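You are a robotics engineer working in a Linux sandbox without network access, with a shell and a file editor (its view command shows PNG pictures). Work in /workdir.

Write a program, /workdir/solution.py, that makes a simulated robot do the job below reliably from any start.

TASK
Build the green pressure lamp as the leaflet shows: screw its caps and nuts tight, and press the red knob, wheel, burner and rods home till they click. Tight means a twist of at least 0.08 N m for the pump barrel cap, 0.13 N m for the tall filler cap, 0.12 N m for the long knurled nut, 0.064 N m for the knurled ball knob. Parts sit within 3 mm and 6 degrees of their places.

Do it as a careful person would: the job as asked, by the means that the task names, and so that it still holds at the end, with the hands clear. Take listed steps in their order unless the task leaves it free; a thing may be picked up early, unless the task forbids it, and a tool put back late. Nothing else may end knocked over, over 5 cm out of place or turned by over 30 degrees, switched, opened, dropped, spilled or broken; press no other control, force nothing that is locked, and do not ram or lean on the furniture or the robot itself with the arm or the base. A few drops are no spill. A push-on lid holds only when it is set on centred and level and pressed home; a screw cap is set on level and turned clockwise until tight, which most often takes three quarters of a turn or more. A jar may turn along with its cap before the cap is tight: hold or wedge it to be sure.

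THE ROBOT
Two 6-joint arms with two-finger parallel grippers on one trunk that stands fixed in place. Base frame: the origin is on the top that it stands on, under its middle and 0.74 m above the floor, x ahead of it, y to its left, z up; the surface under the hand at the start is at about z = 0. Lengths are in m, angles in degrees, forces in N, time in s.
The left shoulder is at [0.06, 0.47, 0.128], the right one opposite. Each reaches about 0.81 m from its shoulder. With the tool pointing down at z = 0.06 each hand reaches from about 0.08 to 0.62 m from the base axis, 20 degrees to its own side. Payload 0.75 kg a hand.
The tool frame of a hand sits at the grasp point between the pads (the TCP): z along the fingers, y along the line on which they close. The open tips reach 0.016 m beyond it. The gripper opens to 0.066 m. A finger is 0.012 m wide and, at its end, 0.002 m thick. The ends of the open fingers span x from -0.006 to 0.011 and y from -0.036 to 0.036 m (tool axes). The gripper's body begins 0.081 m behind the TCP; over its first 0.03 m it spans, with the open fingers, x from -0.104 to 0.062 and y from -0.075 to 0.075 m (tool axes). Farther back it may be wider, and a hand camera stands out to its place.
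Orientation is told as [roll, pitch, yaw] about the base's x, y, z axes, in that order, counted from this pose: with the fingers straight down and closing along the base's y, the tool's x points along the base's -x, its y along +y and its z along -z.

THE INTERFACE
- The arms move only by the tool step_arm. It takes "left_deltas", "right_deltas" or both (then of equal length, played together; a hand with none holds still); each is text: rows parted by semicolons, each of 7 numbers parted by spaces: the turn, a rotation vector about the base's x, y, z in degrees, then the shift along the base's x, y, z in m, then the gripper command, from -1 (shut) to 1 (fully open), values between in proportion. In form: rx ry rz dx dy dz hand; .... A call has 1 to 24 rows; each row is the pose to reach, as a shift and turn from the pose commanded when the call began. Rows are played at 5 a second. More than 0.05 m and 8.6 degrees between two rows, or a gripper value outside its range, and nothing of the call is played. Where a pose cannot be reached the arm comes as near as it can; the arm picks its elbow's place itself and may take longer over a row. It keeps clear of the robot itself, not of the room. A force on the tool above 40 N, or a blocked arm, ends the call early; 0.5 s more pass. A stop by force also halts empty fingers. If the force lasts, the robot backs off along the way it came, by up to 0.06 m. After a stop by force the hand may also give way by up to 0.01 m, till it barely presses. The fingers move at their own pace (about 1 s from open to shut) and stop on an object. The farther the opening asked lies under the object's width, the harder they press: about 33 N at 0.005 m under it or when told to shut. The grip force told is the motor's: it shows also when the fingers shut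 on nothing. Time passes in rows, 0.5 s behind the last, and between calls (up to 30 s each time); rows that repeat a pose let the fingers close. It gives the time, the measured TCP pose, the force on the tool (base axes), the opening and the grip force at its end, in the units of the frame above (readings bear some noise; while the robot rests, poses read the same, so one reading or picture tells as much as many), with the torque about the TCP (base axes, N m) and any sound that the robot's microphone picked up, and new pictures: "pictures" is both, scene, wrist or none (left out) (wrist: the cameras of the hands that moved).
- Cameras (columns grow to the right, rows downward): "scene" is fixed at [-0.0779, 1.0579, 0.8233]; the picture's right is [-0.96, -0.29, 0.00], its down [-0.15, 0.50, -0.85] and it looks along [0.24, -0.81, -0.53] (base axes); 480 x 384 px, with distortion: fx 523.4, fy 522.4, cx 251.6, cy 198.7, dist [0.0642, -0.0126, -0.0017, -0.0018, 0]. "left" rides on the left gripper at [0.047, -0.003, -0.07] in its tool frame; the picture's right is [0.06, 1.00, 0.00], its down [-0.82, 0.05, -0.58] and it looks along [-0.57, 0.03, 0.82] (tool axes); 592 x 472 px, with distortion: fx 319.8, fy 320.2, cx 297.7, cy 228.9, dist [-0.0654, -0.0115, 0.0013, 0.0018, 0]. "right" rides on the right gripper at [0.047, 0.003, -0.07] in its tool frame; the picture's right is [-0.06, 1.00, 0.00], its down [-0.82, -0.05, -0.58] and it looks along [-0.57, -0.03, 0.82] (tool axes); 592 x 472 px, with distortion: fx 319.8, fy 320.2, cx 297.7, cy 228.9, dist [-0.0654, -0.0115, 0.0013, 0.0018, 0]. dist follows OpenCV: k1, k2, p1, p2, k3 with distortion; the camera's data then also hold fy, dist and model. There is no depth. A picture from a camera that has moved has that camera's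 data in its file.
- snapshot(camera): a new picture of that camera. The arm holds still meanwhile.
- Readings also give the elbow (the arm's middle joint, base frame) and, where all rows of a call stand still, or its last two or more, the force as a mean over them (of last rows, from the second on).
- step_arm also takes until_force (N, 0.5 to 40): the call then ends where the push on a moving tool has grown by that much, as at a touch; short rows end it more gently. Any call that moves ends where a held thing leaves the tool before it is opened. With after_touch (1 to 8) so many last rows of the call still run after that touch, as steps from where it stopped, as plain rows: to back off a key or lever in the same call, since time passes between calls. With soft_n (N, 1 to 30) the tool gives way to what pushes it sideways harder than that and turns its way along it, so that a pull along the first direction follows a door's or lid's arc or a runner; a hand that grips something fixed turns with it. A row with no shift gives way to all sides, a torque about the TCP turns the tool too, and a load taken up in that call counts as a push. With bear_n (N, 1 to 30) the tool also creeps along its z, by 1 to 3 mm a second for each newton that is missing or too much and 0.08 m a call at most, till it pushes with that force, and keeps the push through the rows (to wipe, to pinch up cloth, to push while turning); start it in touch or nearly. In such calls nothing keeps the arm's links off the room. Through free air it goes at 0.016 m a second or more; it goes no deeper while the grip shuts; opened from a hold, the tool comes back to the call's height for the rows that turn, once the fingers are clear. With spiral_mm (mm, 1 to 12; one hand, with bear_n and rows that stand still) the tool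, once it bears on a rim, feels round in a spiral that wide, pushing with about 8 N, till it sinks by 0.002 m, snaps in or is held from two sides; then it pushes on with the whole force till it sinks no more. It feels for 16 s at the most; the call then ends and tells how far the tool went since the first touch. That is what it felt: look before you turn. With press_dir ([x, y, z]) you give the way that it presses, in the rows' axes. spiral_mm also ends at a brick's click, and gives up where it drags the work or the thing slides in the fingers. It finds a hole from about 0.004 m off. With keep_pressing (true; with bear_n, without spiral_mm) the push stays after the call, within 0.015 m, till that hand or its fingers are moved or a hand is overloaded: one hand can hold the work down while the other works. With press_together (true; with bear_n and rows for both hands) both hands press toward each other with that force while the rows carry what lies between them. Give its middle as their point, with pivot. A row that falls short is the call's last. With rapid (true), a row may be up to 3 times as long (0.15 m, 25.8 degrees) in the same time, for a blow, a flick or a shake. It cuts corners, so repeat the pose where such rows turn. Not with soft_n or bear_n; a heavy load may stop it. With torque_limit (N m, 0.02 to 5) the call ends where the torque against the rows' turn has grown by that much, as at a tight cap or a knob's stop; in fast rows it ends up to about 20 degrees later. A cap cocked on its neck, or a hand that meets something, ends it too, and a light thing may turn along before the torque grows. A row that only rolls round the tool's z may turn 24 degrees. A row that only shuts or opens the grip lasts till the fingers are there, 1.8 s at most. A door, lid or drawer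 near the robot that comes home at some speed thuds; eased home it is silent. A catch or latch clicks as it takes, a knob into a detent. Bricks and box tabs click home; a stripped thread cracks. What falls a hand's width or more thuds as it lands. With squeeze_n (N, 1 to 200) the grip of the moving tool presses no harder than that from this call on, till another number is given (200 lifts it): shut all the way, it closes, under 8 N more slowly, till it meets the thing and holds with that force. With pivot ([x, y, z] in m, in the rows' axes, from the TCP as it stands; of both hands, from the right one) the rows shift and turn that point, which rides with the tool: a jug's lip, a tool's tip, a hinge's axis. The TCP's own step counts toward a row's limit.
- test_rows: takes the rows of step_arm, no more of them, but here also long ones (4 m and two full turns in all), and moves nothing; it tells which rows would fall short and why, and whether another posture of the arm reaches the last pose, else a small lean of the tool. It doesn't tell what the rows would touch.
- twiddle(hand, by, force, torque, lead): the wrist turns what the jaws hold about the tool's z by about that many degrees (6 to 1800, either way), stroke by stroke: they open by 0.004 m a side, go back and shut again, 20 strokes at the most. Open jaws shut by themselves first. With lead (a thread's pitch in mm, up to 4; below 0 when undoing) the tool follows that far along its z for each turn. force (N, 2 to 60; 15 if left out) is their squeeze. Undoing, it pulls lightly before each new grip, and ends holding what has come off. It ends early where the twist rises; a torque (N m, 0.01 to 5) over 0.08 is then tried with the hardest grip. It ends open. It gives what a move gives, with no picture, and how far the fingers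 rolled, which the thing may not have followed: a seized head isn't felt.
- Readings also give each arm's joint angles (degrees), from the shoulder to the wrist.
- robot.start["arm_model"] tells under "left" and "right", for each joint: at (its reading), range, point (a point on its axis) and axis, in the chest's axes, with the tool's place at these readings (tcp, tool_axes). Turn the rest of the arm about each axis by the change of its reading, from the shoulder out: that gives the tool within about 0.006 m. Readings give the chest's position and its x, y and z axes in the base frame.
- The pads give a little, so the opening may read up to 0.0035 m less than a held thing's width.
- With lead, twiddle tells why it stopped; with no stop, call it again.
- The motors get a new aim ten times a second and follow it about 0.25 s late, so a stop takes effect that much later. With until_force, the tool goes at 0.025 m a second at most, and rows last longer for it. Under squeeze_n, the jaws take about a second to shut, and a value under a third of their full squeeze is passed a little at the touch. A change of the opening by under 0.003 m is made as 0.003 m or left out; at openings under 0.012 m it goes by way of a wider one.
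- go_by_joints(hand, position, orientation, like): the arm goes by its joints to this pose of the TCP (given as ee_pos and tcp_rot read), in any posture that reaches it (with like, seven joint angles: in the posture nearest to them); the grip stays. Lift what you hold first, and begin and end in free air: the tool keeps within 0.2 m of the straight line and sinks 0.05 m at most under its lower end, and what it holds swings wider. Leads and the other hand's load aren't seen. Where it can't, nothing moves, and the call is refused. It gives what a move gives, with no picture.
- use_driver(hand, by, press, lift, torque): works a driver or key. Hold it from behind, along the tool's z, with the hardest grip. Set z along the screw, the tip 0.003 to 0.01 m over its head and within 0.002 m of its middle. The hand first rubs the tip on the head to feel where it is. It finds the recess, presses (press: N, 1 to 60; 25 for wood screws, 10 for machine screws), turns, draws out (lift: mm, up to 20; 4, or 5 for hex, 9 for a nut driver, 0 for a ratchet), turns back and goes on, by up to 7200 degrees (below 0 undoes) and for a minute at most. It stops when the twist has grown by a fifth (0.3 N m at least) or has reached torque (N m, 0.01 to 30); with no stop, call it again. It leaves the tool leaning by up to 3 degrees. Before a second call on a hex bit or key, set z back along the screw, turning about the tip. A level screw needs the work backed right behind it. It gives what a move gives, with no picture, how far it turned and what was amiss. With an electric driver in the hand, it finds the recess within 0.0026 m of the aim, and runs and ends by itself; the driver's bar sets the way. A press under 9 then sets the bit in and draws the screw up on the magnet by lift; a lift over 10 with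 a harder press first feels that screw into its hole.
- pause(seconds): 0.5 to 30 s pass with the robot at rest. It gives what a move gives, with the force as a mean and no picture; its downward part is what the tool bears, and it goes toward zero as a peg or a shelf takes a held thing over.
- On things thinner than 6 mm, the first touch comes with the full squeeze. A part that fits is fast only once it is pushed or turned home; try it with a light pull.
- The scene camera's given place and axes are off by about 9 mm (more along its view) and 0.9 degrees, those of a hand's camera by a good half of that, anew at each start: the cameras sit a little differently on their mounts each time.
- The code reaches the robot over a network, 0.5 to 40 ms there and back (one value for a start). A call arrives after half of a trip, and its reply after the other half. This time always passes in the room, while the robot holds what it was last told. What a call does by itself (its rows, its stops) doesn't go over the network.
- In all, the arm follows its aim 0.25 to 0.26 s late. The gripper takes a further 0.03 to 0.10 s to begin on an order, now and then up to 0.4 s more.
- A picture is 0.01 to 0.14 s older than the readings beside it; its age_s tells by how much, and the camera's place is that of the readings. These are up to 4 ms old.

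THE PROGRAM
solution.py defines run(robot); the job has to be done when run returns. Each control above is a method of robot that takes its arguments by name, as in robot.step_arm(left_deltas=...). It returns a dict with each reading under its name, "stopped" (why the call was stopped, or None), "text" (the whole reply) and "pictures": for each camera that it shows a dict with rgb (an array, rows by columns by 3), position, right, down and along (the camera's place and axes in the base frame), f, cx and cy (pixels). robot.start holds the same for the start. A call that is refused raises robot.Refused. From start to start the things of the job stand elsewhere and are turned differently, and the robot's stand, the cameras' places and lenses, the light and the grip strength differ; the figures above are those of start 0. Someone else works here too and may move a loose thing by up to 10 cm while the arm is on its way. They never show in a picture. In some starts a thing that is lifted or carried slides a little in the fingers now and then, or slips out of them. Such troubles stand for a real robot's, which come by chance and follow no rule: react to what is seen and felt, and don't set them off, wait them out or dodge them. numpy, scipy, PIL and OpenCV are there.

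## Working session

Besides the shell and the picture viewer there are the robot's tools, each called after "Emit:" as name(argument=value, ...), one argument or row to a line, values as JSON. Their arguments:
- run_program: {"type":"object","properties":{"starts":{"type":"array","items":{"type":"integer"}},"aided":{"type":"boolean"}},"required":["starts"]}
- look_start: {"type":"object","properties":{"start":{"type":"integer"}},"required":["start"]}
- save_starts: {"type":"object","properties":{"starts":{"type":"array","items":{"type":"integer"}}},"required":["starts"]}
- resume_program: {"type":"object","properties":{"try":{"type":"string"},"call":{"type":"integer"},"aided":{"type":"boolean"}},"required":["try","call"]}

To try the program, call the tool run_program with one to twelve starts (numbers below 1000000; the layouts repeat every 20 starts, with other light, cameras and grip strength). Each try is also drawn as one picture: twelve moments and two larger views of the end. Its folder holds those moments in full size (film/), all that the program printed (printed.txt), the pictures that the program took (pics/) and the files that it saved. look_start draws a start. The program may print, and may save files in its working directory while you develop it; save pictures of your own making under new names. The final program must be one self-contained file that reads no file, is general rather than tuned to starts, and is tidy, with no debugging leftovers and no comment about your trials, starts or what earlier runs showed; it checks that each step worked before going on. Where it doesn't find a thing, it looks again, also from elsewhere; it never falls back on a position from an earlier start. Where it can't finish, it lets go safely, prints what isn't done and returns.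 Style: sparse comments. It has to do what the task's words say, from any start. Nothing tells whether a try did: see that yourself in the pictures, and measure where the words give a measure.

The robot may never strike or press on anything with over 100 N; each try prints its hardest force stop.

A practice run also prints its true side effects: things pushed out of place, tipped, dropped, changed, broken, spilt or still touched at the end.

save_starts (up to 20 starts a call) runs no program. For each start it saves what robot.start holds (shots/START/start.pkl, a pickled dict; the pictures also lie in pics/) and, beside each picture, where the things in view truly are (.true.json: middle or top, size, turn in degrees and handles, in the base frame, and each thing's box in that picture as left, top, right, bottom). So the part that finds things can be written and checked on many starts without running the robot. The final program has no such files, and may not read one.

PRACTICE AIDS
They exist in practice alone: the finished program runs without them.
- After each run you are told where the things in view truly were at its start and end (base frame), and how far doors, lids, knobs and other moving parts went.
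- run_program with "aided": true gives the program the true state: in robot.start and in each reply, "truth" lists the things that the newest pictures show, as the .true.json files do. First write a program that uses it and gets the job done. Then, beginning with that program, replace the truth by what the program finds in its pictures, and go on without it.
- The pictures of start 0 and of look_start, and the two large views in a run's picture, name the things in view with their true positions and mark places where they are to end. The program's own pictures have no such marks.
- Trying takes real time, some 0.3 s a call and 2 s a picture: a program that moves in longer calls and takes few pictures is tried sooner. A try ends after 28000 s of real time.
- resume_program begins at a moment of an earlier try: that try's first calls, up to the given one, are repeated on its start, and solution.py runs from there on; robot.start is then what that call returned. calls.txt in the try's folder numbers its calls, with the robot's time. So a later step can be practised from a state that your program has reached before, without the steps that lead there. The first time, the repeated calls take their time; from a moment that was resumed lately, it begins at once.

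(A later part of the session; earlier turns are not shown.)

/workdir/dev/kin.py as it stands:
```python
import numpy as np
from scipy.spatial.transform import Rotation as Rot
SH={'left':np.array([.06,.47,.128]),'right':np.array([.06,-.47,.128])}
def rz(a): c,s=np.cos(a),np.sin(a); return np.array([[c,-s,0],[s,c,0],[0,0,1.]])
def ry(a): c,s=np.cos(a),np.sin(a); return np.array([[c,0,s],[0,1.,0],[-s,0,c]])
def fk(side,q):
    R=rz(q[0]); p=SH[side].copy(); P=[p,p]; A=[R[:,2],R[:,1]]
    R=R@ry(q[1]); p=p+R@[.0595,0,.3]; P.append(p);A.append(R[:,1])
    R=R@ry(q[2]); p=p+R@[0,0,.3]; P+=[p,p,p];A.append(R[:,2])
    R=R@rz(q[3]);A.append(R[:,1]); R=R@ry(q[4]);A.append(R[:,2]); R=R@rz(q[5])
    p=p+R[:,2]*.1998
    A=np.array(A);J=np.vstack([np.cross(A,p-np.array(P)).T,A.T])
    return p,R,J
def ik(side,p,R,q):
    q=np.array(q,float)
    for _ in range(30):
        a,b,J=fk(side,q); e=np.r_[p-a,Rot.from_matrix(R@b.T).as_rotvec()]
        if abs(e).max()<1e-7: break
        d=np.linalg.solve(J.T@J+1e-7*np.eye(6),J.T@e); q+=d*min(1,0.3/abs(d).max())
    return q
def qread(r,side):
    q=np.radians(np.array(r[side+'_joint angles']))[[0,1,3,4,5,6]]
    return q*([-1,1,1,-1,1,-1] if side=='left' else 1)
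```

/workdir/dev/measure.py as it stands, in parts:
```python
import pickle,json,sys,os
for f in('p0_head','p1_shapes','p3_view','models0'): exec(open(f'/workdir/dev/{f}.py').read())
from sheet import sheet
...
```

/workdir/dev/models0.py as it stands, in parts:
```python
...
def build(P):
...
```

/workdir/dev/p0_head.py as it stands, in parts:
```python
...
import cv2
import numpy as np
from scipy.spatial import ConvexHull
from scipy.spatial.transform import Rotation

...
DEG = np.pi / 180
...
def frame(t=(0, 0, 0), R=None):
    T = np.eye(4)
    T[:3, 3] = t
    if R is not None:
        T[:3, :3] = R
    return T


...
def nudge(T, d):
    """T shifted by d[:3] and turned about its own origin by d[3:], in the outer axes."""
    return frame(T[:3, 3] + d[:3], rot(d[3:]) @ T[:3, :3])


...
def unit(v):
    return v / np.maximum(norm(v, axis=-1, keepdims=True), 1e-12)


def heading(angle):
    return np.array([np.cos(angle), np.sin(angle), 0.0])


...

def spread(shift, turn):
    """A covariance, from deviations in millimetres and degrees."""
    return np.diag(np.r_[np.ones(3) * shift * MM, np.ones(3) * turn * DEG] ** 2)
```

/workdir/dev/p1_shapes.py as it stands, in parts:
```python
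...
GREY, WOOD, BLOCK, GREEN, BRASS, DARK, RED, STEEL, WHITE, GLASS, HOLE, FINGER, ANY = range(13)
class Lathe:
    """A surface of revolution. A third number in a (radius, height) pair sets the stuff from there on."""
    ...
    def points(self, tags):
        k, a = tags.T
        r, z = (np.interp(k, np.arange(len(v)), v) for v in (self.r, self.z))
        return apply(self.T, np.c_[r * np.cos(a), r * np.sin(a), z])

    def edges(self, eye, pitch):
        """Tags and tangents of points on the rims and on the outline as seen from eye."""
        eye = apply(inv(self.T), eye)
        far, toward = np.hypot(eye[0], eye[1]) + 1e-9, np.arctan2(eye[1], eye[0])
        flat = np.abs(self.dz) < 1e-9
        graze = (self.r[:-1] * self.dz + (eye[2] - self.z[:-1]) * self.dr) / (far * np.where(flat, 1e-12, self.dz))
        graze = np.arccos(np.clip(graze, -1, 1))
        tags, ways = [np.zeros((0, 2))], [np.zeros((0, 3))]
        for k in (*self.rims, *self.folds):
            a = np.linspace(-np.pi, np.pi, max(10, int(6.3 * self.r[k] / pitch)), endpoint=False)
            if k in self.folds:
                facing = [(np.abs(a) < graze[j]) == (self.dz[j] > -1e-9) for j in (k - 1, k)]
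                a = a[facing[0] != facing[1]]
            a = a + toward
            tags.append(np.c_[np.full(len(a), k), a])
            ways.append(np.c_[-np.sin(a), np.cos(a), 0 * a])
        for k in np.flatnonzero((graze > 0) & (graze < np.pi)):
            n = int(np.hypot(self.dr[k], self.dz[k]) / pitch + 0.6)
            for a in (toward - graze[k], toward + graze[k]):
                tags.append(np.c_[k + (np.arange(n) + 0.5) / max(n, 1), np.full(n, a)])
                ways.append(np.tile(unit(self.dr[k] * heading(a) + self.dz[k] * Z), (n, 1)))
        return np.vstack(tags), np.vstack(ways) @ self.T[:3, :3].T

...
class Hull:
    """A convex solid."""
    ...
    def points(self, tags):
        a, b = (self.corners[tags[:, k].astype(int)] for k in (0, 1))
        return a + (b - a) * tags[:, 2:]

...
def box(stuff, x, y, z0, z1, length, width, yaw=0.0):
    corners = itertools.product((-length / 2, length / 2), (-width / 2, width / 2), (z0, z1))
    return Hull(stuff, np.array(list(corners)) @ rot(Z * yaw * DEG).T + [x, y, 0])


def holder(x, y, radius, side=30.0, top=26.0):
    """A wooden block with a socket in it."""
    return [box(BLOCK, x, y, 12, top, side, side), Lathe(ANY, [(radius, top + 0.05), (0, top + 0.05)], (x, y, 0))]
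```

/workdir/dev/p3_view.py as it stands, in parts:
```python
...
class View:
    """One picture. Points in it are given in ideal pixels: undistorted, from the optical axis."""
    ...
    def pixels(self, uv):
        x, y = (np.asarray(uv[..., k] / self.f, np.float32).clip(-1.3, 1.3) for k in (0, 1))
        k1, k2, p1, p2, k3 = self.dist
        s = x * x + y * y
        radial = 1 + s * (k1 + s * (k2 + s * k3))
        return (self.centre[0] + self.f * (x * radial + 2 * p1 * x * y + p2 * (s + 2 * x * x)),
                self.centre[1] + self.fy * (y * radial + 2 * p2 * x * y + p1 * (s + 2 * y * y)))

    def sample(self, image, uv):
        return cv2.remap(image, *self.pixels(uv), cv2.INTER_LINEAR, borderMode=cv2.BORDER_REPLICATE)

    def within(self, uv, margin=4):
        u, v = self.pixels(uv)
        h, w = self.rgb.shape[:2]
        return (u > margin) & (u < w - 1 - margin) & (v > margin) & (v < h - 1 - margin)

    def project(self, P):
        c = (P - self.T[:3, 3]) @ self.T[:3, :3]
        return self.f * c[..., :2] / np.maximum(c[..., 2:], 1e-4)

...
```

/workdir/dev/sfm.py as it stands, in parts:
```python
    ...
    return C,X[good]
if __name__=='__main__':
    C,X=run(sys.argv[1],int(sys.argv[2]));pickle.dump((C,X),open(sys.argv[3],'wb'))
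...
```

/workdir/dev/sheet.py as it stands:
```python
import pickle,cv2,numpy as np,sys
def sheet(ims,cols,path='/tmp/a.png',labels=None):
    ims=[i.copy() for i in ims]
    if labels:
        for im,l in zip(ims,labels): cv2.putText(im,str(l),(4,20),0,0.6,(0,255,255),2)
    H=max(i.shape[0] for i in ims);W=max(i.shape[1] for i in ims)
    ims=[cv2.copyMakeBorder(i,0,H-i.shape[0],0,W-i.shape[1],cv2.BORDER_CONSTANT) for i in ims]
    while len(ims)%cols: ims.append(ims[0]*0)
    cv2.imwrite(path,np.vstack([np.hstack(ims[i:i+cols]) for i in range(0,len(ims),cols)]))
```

```bash
cd /workdir/dev; python - <<'E'
import pickle,numpy as np,cv2,sys
from sheet import sheet
log=pickle.load(open('/workdir/runs/007_start23/log.pkl','rb'))
G=[r for r in log if r['tag']=='grip']
S=[r for r in log if r['tag']=='see']
def gam(a,g=0.5): return (255*(a/255.)**g).astype(np.uint8)
ims=[cv2.resize(gam(S[i]['pictures']['right']['rgb'][::-1,::-1,::-1])[70:290,110:330],None,fx=2.8,fy=2.8,interpolation=cv2.INTER_CUBIC) for i in(0,1)]
ims+=[cv2.resize(gam(G[i]['pictures']['right']['rgb'][::-1,::-1,::-1])[130:330,190:410],None,fx=2.8,fy=2.8,interpolation=cv2.INTER_CUBIC) for i in(3,6)]
sheet(ims,2)
P=pickle.load(open('ba11.pkl','rb'))[0];print({k:round(float(v),2) for k,v in P.items()})
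E
```

```text
{'bx0': -124.78, 'bx1': 194.27, 'by0': -409.58, 'by1': 409.64, 'blk': 31.79, 'blkz': 25.81, 'bb_x': -0.26, 'bb_y': -169.98, 'bb_r': 8.04, 'gb_x': -5.11, 'gb_y': -254.98, 'gb_r': 2.9, 'pb_x': -5.02, 'pb_y': -315.0, 'pb_r': 8.04, 'sb_x': -4.73, 'sb_y': -375.29, 'sb_r': 8.06, 'r1x': -90.08, 'r1y': 340.1, 'r2x': -57.09, 'r2y': 385.08, 'r3x': -24.16, 'r3y': 340.1, 'r4x': 8.89, 'r4y': 385.07, 'rb_r': 3.68, 'peg_x': -80.11, 'peg_y': -129.99, 'peg_r': 5.48, 'peg_z': 22.24, 'cl_d': 85.63, 'cl_l': 34.62, 'cl_w': 12.96, 'cl_z': 25.12, 'cl_a': 117.35, 'rail_y': 26.55, 'rail_w': 3.15, 'rail_l': 128.64, 'tR': 78.12, 'tz1': 47.01, 'tR2': 77.06, 'tz2': 58.17, 'tR3': 75.45, 'tz3': 60.89, 'tz4': 61.3, 'sR': 33.97, 'sz': 68.79, 'ct_R': 8.79, 'ct_r': 5.92, 'ct_z': 123.26, 'st_x': -27.03, 'st_R': 5.77, 'st_r': 3.09, 'st_z': 126.14, 'fn_y': 58.14, 'fn_R': 11.19, 'fn_r': 8.1, 'fn_z': 79.89, 'pn_y': -58.08, 'pn_R': 9.95, 'pn_r': 7.42, 'pn_z': 76.17, 'v_x': -58.01, 'v_R': 7.45, 'v_z': 76.03, 'v_r': 3.34, 'v_z2': 83.97, 'pl_R': 67.1, 'pl_t': 2.35, 'pl_Ro': 52.06, 'pl_Ri': 52.04, 'pl_h': 8.62, 'pl_c': 9.73, 'pl_sx': -26.82, 'pl_s': 6.66, 'bo_d': 42.1, 'bo_R': 6.13, 'bo_r': 2.91, 'bo_h': 12.85, 'rg_R': 67.01, 'rg_t': 2.76, 'rg_Ro': 50.8, 'rg_Ri': 50.83, 'rg_h': 9.9, 'rg_d': 42.09, 'rg_r': 3.24, 'bf_R': 36.86, 'bf_t': 1.09, 'bf_z2': 2.79, 'bf_Ro': 12.89, 'bf_Ri': 9.57, 'bf_h': 10.53, 'bf_sx': -26.88, 'bf_s': 6.62, 'co_R': 40.12, 'co_r': 38.23, 'co_h': 45.71, 'gl_R': 47.86, 'gl_r': 47.87, 'gl_h': 100.96, 'hd_R': 65.56, 'hd_z0': 8.78, 'hd_z1': 8.78, 'hd_r1': 25.32, 'hd_z2': 32.03, 'hd_z3': 48.44, 'hd_r2': 29.06, 'hd_z4': 48.45, 'hd_r3': 5.15, 'hd_h': 53.25, 'hd_r': 3.91, 'pc_R': 13.55, 'pc_h': 14.02, 'pc_r': 3.52, 'fc_R': 14.47, 'fc_h': 21.05, 'rk_R': 9.75, 'rk_h': 14.65, 'wh_R': 14.24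, 'wh_h': 12.69, 'sn_R': 10.4, 'sn_r': 7.33, 'sn_z': 12.87, 'sn_h': 19.99, 'sn_b': 7.52, 'ba_R': 12.24, 'ba_z': 16.42, 'ba_r': 8.17, 'ba_h': 21.88, 'nu_R': 10.3, 'nu_h': 30.0, 'pg_R': 7.5, 'pg_c': 7.0, 'pg_r': 2.97, 'pg_z0': 32.99, 'pg_z1': 36.13, 'pg_F': 7.25, 'pg_h': 64.5, 'ge_r': 2.83, 'ge_R': 5.25, 'ge_z0': 12.52, 'ge_z1': 12.52, 'ge_z2': 77.05, 'ge_t': 1.26, 'ge_h': 81.8, 'ro_r': 2.96, 'ro_R': 5.27, 'ro_z0': 84.86, 'ro_z1': 84.86, 'ro_r2': 2.29, 'ro_z2': 91.03, 'ro_t': 0.87, 'ro_h': 93.88, 'bu_r0': 5.0, 'bu_z0': 11.27, 'bu_R': 8.12, 'bu_z1': 14.01, 'bu_r': 5.77, 'bu_zb': 79.27, 'bu_zt': 91.21, 'bu_x0': -34.73, 'bu_x1': 4.79, 'bu_w': 16.06, 'bu_sr': 3.0, 'bu_h': 156.34, 'bu_cy': 27.22, 'bu_cz': 88.9, 'bu_cr': 4.09, 'bu_mr': 9.59, 'bu_m0': 48.03, 'bu_m1': 74.48, 'bu_sx': -25.62, 'bu_sR': 5.55, 'bu_sz': 70.38}
```

View /tmp/a.png

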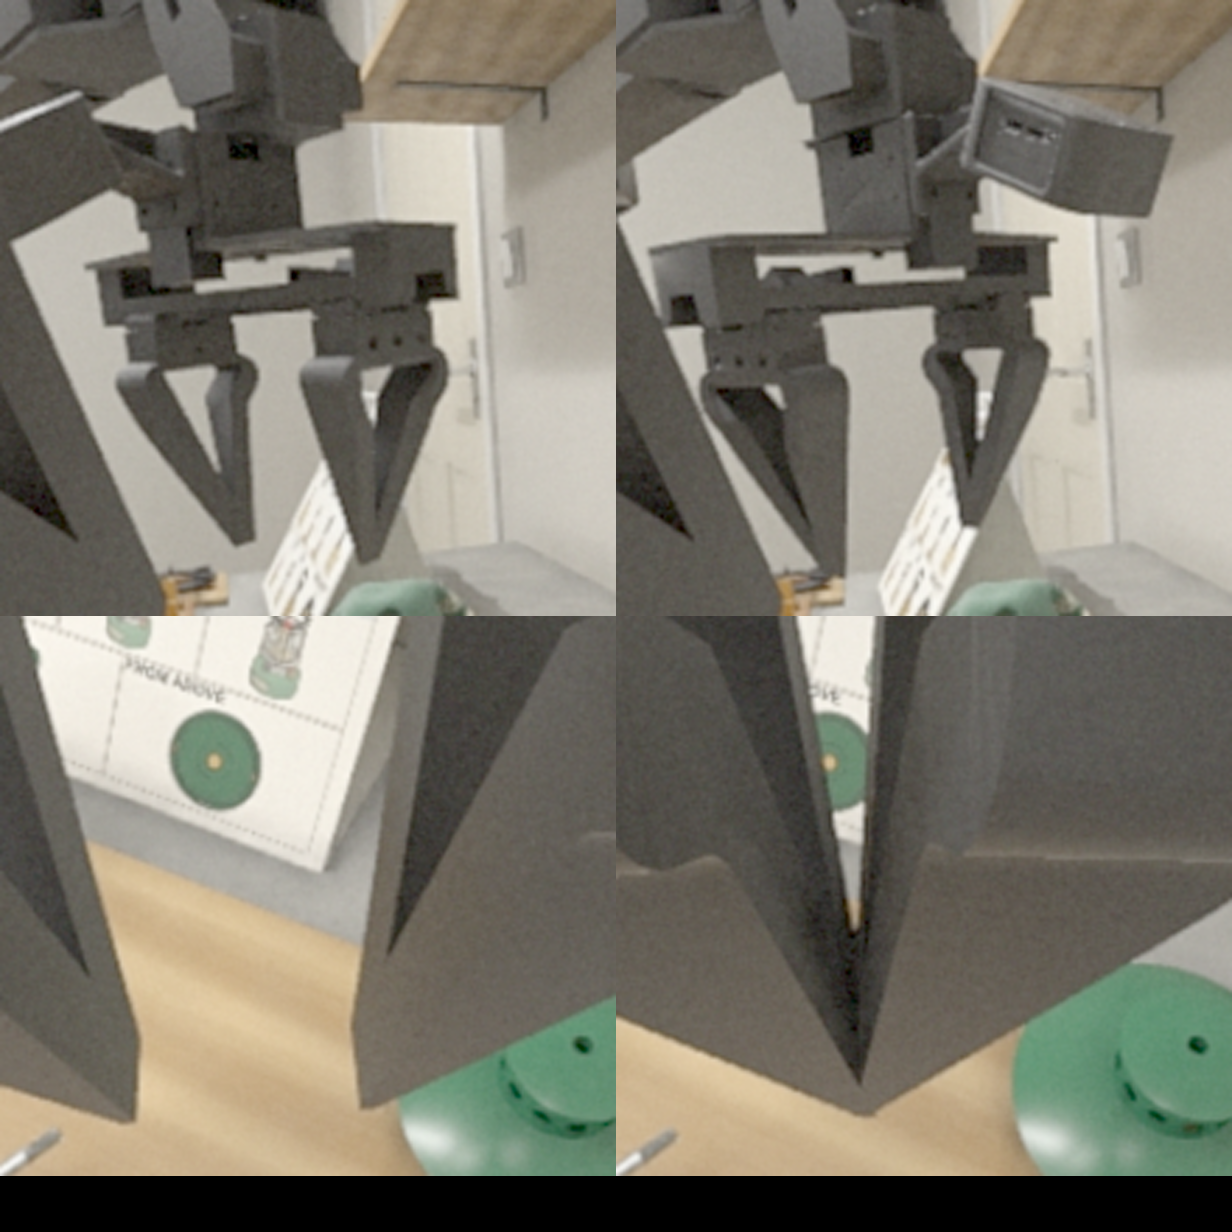

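```bash
cd /workdir/dev; cat > fing0.py <<'E'
from measure import *
import kin
from scipy.optimize import least_squares
log=pickle.load(open('/workdir/runs/007_start23/log.pkl','rb'))
G=[r for r in log if r['tag']=='grip']
V=[]
for r in G:
  for s in('left','right'):
    p=r['pictures'][s];C=frame(p['position'],np.array([p['right'],p['down'],p['along']]).T)
    H=frame(r[s+'_ee_pos'],Rotation.from_euler('xyz',r[s+'_tcp_rot'],degrees=True).as_matrix()@np.diag([-1.,1,-1]))
    v=View(p,inv(H)@C);v.M=v.T.copy();v.s=s;v.o=r[s+'_opening']*500;V.append(v)
print(V[0].M*1000,V[1].M*1000)
# lines: tip, back inner, front outer
def lines(x,o,m):
    xf,xb,t,xb2,yb2,xf2,yf2,y0=x[:8]
    L=[((xf,y0,16),(xb,y0,16)),((xb,y0,16),(xb2,yb2,-40)),((xf,t,16),(xf2,yf2,-20))]
    return [np.array([(a[0],m*(a[1]+o),a[2]) for a in l])*MM for l in L]
def cam(x,v): 
    d=x[8:14] if v.s=='left' else x[14:20]
    return nudge(v.M,np.r_[d[:3]*MM,d[3:]*DEG])
x=np.r_[5,-5,1,-24,3,18,14,0,np.zeros(12)];x0=x.copy()
for reach in(22,15,8,4,3):
    obs=[]
    for v in V:
        v.T=cam(x,v);g=np.log(v.rgb.mean(2)+25)
        for m in(-1,1):
            for k,(a,b) in enumerate(lines(x,v.o,m)):
                if v.o<(6 if reach>5 else 1) and k<2: continue
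                t=np.linspace(.2,.8,4) if k==0 else np.linspace(.05,.9 if k==1 else .65,20)
                uv=v.project(a+(b-a)*t[:,None]);n=unit(uv[-1]-uv[0])[::-1]*[1,-1]
                inside=v.project(np.array([0,m*(v.o+4),0])*MM);n=n*np.sign((uv[0]-inside)@n)
                s=np.arange(-reach-1,reach+1.1,.5);l=v.sample(v.rgb.mean(2),uv[:,None]+s[:,None]*n);d=l[:,2:]-l[:,:-2]
                w=d/(l[:,:-2]+10)
                for i in range(len(t)):
                    j=w[i].argmax()
                    while j<len(d[i])-1 and d[i,j+1]>d[i,j]: j+=1
                    if 0<j<len(d[i])-1 and d[i,j]>8 and v.within(uv[i]):
                        A,B,C=d[i,j-1:j+2];obs.append((v,m,k,uv[i]+n*(s[j+1]+.25*(A-C)/min(A-2*B+C,-1e-6))))
    def f(x):
        o=[];cache={}
        for v,m,k,p in obs:
            if (id(v),m,k) not in cache:
                v.T=cam(x,v);a,b=v.project(lines(x,v.o,m)[k]);cache[id(v),m,k]=a,unit(b-a)[::-1]*[1,-1]
            a,n=cache[id(v),m,k];o.append((p-a)@n)
        return np.r_[o,(x-x0)/np.r_[[20]*8,[2,2,3,.3,.3,.3]*2]*.7]
    r=least_squares(f,x,loss='soft_l1',f_scale=.5);x=r.x;print(reach,len(obs),np.median(abs(r.fun)),x)
ims=[]
for v in (V[1],V[5],V[8],V[12]):
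    v.T=cam(x,v);im=(255*(v.rgb[:,:,::-1]/255)**.5).astype(np.uint8).copy()
    for m in(-1,1):
        for a,b in lines(x,v.o,m):
            for u,w in zip(*v.pixels(v.project(np.linspace(a,b,20)))): cv2.circle(im,(int(u+.5),int(w+.5)),1,(255,0,255),-1)
    ims.append(im[::-1,::-1])
sheet(ims,2)
E
OMP_NUM_THREADS=1 python fing0.py
```

```text
[[  59.78 -816.77 -573.83   44.13]
 [ 998.19   48.56   35.01   -3.31]
 [  -0.73 -574.93  818.2   -65.69]
 [   0.      0.      0.   1000.  ]] [[ -59.56 -816.95 -573.73   47.29]
 [ 998.26  -48.17  -34.95    2.72]
 [   0.84 -574.74  818.25  -70.28]
 [   0.      0.      0.   1000.  ]]
22 877 1.4064554019205984 [ 16.41   1.34  -6.64 -18.05   1.98  11.44  22.62   0.26  -3.4    1.88 -19.04  -1.9    9.12  -0.5    2.06  -1.6   -2.07   3.15  -0.18  -1.76]
15 882 0.4958833378951998 [  8.17  -3.91  -5.11 -25.93   5.63  10.15  22.69  -0.14   4.22   5.63 -16.83   0.06   1.08   0.04  -3.24  -4.94   0.54   0.49  -0.78  -0.81]
8 899 0.28430078495604266 [  6.67  -4.31  -1.47 -24.95   5.68  12.82  17.56  -0.13   5.93   5.62 -15.72   0.02  -0.02   0.06  -4.25  -5.02   0.86  -0.05  -0.04  -0.17]
4 1046 0.28659975161807505 [  6.27  -4.33  -0.45 -24.83   5.65  13.18  16.69  -0.12   5.98   5.76 -15.8    0.08  -0.04   0.11  -4.27  -5.09   0.82  -0.07  -0.01  -0.19]
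3 1056 0.2829022599367528 [  6.28  -4.36  -0.36 -24.75   5.62  13.17  16.52  -0.12   5.98   5.71 -15.79   0.06  -0.05   0.09  -4.29  -5.1    0.79  -0.07  -0.    -0.19]
```

View /tmp/a.png

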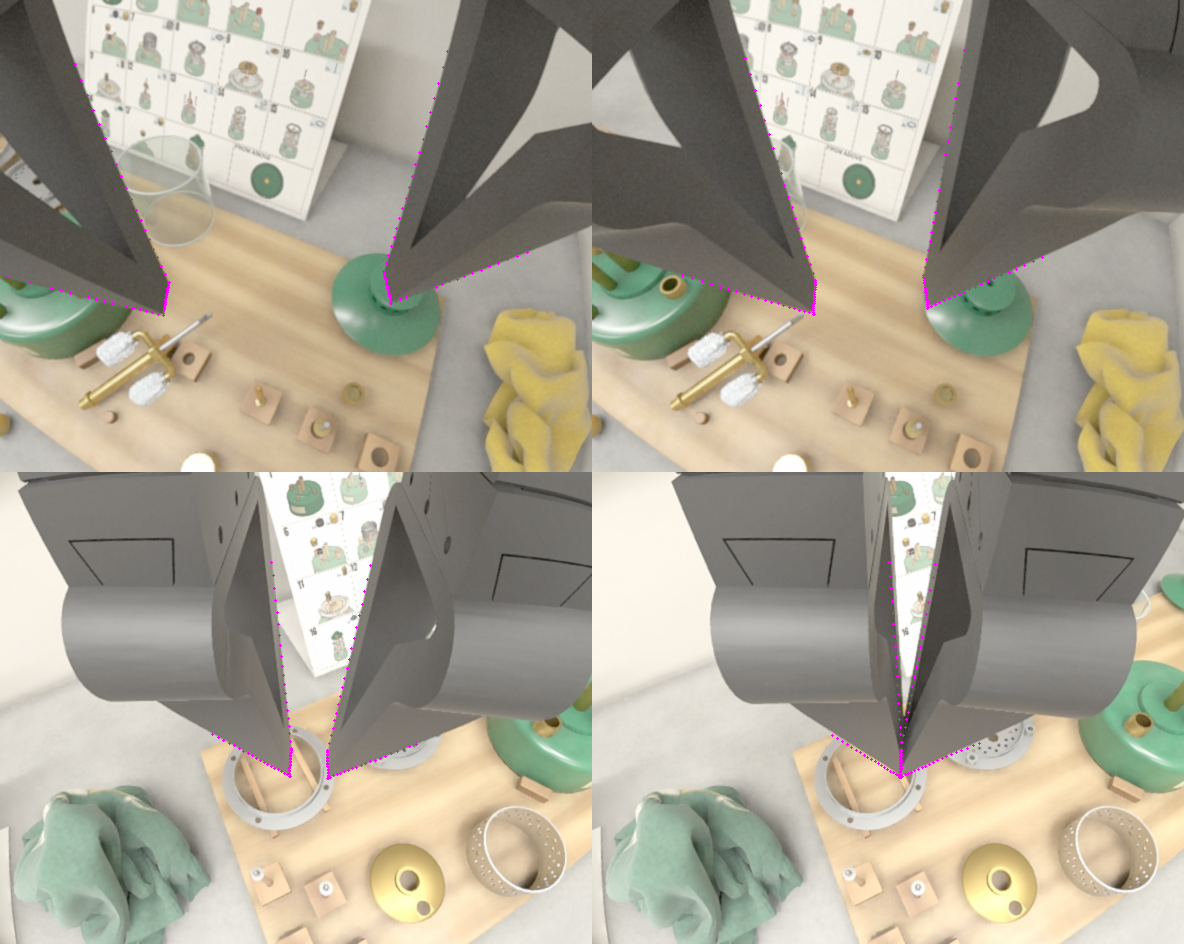

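```bash
cd /workdir/dev
cat > p2_models.py <<'E'


# ---------------------------------------------------------------- the kit
# The board's frame: z = 0 on the table, the tank's seat at x = y = 0. A part's frame sits at its foot.

BOARD_TOP = 12.0
BOSSES = [(sx * $bo_d, sy * $bo_d) for sx, sy in ((1, -1), (-1, -1), (1, 1), (-1, 1))]
ROD_RACK = [(4, 385), (-29, 340), (-62, 385), (-95, 340)]
BURNER_RACK, STRAINER_RACK, PEG = (-5, -170), (-10, -375), (-85, -130)


def tube(outer, inner, top, x, y):
    return Lathe(BRASS, [(outer, 56), (outer, top), (inner, top, HOLE), (0, top)], (x, y, 0))


def can(stuff, radius, height, hole=0.0):
    return [Lathe(stuff, [(0, 0), (radius, 0), (radius, height), *[(hole, height, HOLE)] * (hole > 0), (0, height)])]


def bore(stuff, radius, height, x, y):
    return Lathe(stuff, [(radius, height), (radius, 0)], (x, y, 0))


SHAPES = {
    'board': [box(WOOD, $bx, 0, 11.5, BOARD_TOP, $bl, $bw),
              *holder(*BURNER_RACK, $bb_r), *holder(-10, -255, $gb_r), *holder(-10, -315, $pb_r),
              *holder(*STRAINER_RACK, $sb_r), *[shape for at in ROD_RACK for shape in holder(*at, $rb_r)],
              Lathe(BLOCK, [($peg_r, 12), ($peg_r, $peg_z), (0, $peg_z)], (*PEG, 0)),
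              *[box(BLOCK, *$cl_d * heading(a * DEG)[:2], 12, $cl_z, $cl_w, $cl_l, a) for a in (0, $cl_a, -$cl_a)],
              *[box(BLOCK, 110, 330 + side * $rail_y, 12, 22, $rail_l, $rail_w) for side in (-1, 1)]],
    'tank': [Lathe(GREEN, [($tR, 0), ($tR, $tz1), ($tR2, $tz2), ($tR3, $tz3), ($sR, $tz4), ($sR, $sz), (0, $sz)]),
             tube($ct_R, $ct_r, $ct_z, 0, 0), tube($st_R, $st_r, $st_z, -27, 0),
             tube($fn_R, $fn_r, $fn_z, 0, 58), tube($pn_R, $pn_r, $pn_z, 0, -58),
             Lathe(BRASS, [($v_R, 56), ($v_R, $v_z), ($v_r, $v_z, STEEL), ($v_r, $v_z2), (0, $v_z2)], (-58, 0, 0))],
    'plunger': [Lathe(ANY, [(0, 0), ($pg_R, 0), ($pg_R, $pg_c), ($pg_r, $pg_c, STEEL), ($pg_r, $pg_z0, BRASS),
                            ($pg_F, $pg_z0), ($pg_F, $pg_z1), ($pg_r, $pg_z1, STEEL), ($pg_r, $pg_h), (0, $pg_h)])],
    'pump cap': can(BRASS, $pc_R, $pc_h, $pc_r),
    'knob': can(RED, $rk_R, $rk_h),
    'strainer': [Lathe(BRASS, [(0, 0), ($sn_b, 0), ($sn_b, $sn_z), ($sn_R, $sn_z), ($sn_R, $sn_h),
                               ($sn_r, $sn_h, ANY), (0, $sn_h)])],
    'wheel': can(DARK, $wh_R, $wh_h),
    'filler cap': can(BRASS, $fc_R, $fc_h),
    'collar': [Lathe(ANY, [($co_r, 0), ($co_R, 0), ($co_R, $co_h, STEEL), ($co_r, $co_h, ANY), ($co_r, 0)])],
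    'plate': [Lathe(STEEL, [($pl_c, 0), ($pl_R, 0), ($pl_R, $pl_t), ($pl_Ro, $pl_t), ($pl_Ro, $pl_h), ($pl_Ri, $pl_h),
                            ($pl_Ri, $pl_t), ($pl_c, $pl_t), ($pl_c, 0)], holes=[(-27, 0, $pl_s)]),
              bore(STEEL, $pl_s, $pl_t, -27, 0),
              *[Lathe(STEEL, [($bo_R, $pl_t), ($bo_R, $bo_h), ($bo_r, $bo_h, ANY), (0, $bo_h)], (*at, 0))
                for at in BOSSES]],
    'baffle': [Lathe(BRASS, [($bf_Ri, 0), ($bf_R, 0), ($bf_R, $bf_t), ($bf_Ro, $bf_z2), ($bf_Ro, $bf_h),
                             ($bf_Ri, $bf_h), ($bf_Ri, 0)], holes=[(-27, 0, $bf_s)]),
               bore(BRASS, $bf_s, $bf_z3, -27, 0)],
    'generator': [Lathe(BRASS, [(0, 0), ($ge_r, 0), ($ge_r, $ge_z0), ($ge_R, $ge_z0), ($ge_R, $ge_z1), ($ge_r, $ge_z1),
                                ($ge_r, $ge_z2), ($ge_t, $ge_h), (0, $ge_h)])],
    'nut': [Lathe(BRASS, [(0, 0, HOLE), ($nu_b, 0, BRASS), ($nu_R, 0), ($nu_R, $nu_h), ($nu_r, $nu_h, HOLE), (0, $nu_h)])],
    'burner': [Lathe(BRASS, [(0, 0), ($bu_r0, 0), ($bu_r0, $bu_z0), ($bu_R, $bu_z0), ($bu_R, $bu_z1), ($bu_r, $bu_z1),
                             ($bu_r, $bu_zb + 2)]),
               Lathe(STEEL, [($bu_sr, $bu_zt - 2), ($bu_sr, $bu_h), (0, $bu_h)]),
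               box(BRASS, $bu_x, 0, $bu_zb, $bu_zt, $bu_l, $bu_w),
               Lathe(BRASS, [(0, -$bu_cy), ($bu_cr, -$bu_cy), ($bu_cr, $bu_cy), (0, $bu_cy)], (0, 0, $bu_cz), Y),
               Lathe(BRASS, [(0, $bu_sz), ($bu_sR, $bu_sz), ($bu_sR, $bu_zb + 1)], (-27, 0, 0)),
               *[Lathe(WHITE, [(0, $bu_m0), (5.5, $bu_m0), ($bu_mr, $bu_m0 + 6), ($bu_mr, $bu_m1 - 6),
                               ($bu_cr, $bu_m1 + 2, BRASS), ($bu_cr, $bu_cz)], (0, side * $bu_cy, 0)) for side in (-1, 1)]],
    'rod': [Lathe(STEEL, [(0, 0), ($ro_r, 0), ($ro_r, $ro_z0), ($ro_R, $ro_z0), ($ro_R, $ro_z1), ($ro_r2, $ro_z1),
                          ($ro_r2, $ro_z2), ($ro_t, $ro_h), (0, $ro_h)])],
    'globe': [Lathe(GLASS, [($gl_r, 0), ($gl_R, 0), ($gl_R, $gl_h), ($gl_r, $gl_h), ($gl_r, 0)])],
    'ring': [Lathe(STEEL, [($rg_Ri, 0), ($rg_R, 0), ($rg_R, $rg_t), ($rg_Ro, $rg_t), ($rg_Ro, $rg_h), ($rg_Ri, $rg_h),
                           ($rg_Ri, 0)], holes=[(*at, $rg_r) for at in BOSSES]),
             *[bore(STEEL, $rg_r, $rg_t, *at) for at in BOSSES]],
    'hood': [Lathe(GREEN, [(0, $hd_z0), ($hd_R, $hd_z0), ($hd_R, $hd_z1), ($hd_r1, $hd_z2), ($hd_r1, $hd_z3),
                           ($hd_r2, $hd_z3), ($hd_r2, $hd_z4), ($hd_r3, $hd_h), ($hd_r, $hd_h, HOLE), (0, $hd_h)])],
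    'ball': [Lathe(BRASS, [(0, 0), ($ba_R, 0), ($ba_R, $ba_z), ($ba_r, $ba_h), (0, $ba_h)])],
}


def finger(side):
    """One finger in the tool's axes, as if shut: its blade, and the shoulder and carriage behind that."""
    blade = [($f_xf, $f_y0, 16), ($f_xb, $f_y0, 16), ($f_xf, $f_t, 16), ($f_xb, $f_t, 16),
             ($f_xf2, $f_yi, -40), ($f_xf2, $f_yo, -40), ($f_xb2, $f_yb, -40), ($f_xb2, $f_yo, -40)]
    shoulder = itertools.product((-27, 24), (6.5, 31), (-38, -82))
    return [Hull(FINGER, np.array(blade) * [1, side, 1]), Hull(FINGER, np.array(list(shoulder)) * [1, side, 1])]


FINGERS = {side: finger(side) for side in (-1, 1)}
HAND = [box(FINGER, 0, 0, -112, -80, 50, 152), box(FINGER, -64, 0, -150, -80, 82, 50),
        box(FINGER, 0, 0, -235, -112, 66, 66)]
E
python - <<'E'
import pickle,json
P={k:round(float(v),2) for k,v in pickle.load(open('ba11.pkl','rb'))[0].items()}
P.update(bx=29.8,bl=319.2,bw=819.4,gb_r=3.3,cl_a=120,cl_d=85,cl_l=30,cl_z=25,rail_w=6,pl_Ro=53.3,pl_Ri=51.3,pl_h=8.6,rg_Ro=52.5,rg_Ri=50.3,gl_R=48.8,gl_r=46.8,gl_h=100,hd_z0=7.5,hd_z1=9,hd_z3=47,hd_z4=49,hd_r3=8,
 ge_z0=11.5,ge_z1=13.5,ro_z0=84,ro_z1=86,bf_z3=2,nu_b=6,nu_r=3.3,bu_x=-15,bu_l=39.5,
 f_xf=5.5,f_xb=-5.1,f_y0=-.1,f_t=1.0,f_xf2=17,f_yi=5.6,f_yo=25,f_xb2=-25,f_yb=5.6)
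import re
used=set(re.findall(r'\$(\w+)',open('p2_models.py').read()))
json.dump({k:P[k] for k in sorted(used)},open('params.json','w'),indent=0)
E
sed -i 's/def holder(x, y, radius, side=30.0, top=26.0)/def holder(x, y, radius, side=32.0, top=26.0)/' p1_shapes.py
cat > build.py <<'E'
import re,json,glob,sys
D='/workdir/dev/'
def fill(s,P,nd=1): return re.sub(r'\$(\w+)',lambda m:('%g'%round(P[m[1]],nd)) if nd<4 else repr(float(P[m[1]])),s)
def source(upto='p9'):
    P=json.load(open(D+'params.json'))
    return ''.join(fill(open(f).read(),P) for f in sorted(glob.glob(D+'p[0-9]*_*.py')) if f[len(D):][:2]<=upto)
if __name__=='__main__':
    s=source()
    for f in sys.argv[1:]: s+='\n\n'+open(D+f).read()
    compile(s,'solution.py','exec');open('/workdir/solution.py','w').write(s);print(len(s.split('\n')),'lines')
E
python - <<'E'
import re
s=open('/workdir/dev/p1_shapes.py').read()
s=s.replace('''    def edges(self, eye, pitch):
        """Tags and tangents of points on the rims''','''    def cloud(self, pitch):
        rings = [(k + (j + 0.0) / n) for k, length in enumerate(np.hypot(self.dr, self.dz))
                 for n in [int(length / pitch + 0.999)] for j in range(n)] + [len(self.dr)]
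        counts = 1 + (6.3 * np.interp(rings, np.arange(len(self.r)), self.r) / pitch + 0.5).astype(int)
        return self.points(np.array([(k, 2 * np.pi * j / n) for k, n in zip(rings, counts) for j in range(n)]))

    def edges(self, eye, pitch):
        """Tags and tangents of points on the rims''')
s=s.replace('''    def edges(self, eye, pitch):
        way = self.corners''','''    def cloud(self, pitch):
        return np.vstack([self.corners, self.points(self.edges(None, pitch)[0])])

    def edges(self, eye, pitch):
        way = self.corners''')
s=s.replace("(k + (j + 0.0) / n)","k + j / n")
open('/workdir/dev/p1_shapes.py','w').write(s)
s=open('/workdir/dev/p0_head.py').read()
s=s.replace('''def spread(''','''def lever(p):
    """Turns a nudge about the point p into the same nudge about the origin."""
    L = np.eye(6)
    L[:3, 3:] = np.cross(np.eye(3), p)
    return L


def carry(T):
    """Turns a nudge in the frame T, about its origin, into one in the outer frame."""
    return lever(T[:3, 3]) @ np.kron(np.eye(2), T[:3, :3])


def spread(''')
s=s.replace("import numpy as np\n","import numpy as np\nfrom scipy.linalg import block_diag\n").replace("import ConvexHull","import ConvexHull, cKDTree")
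open('/workdir/dev/p0_head.py','w').write(s)
import numpy as np
p=np.array([1.,2,3]);w=np.array([.3,.1,-.2]);print(np.cross(np.eye(3),p)@w,np.cross(p,w))
E
```

```text
[-0.7  1.1 -0.5] [-0.7  1.1 -0.5]
```

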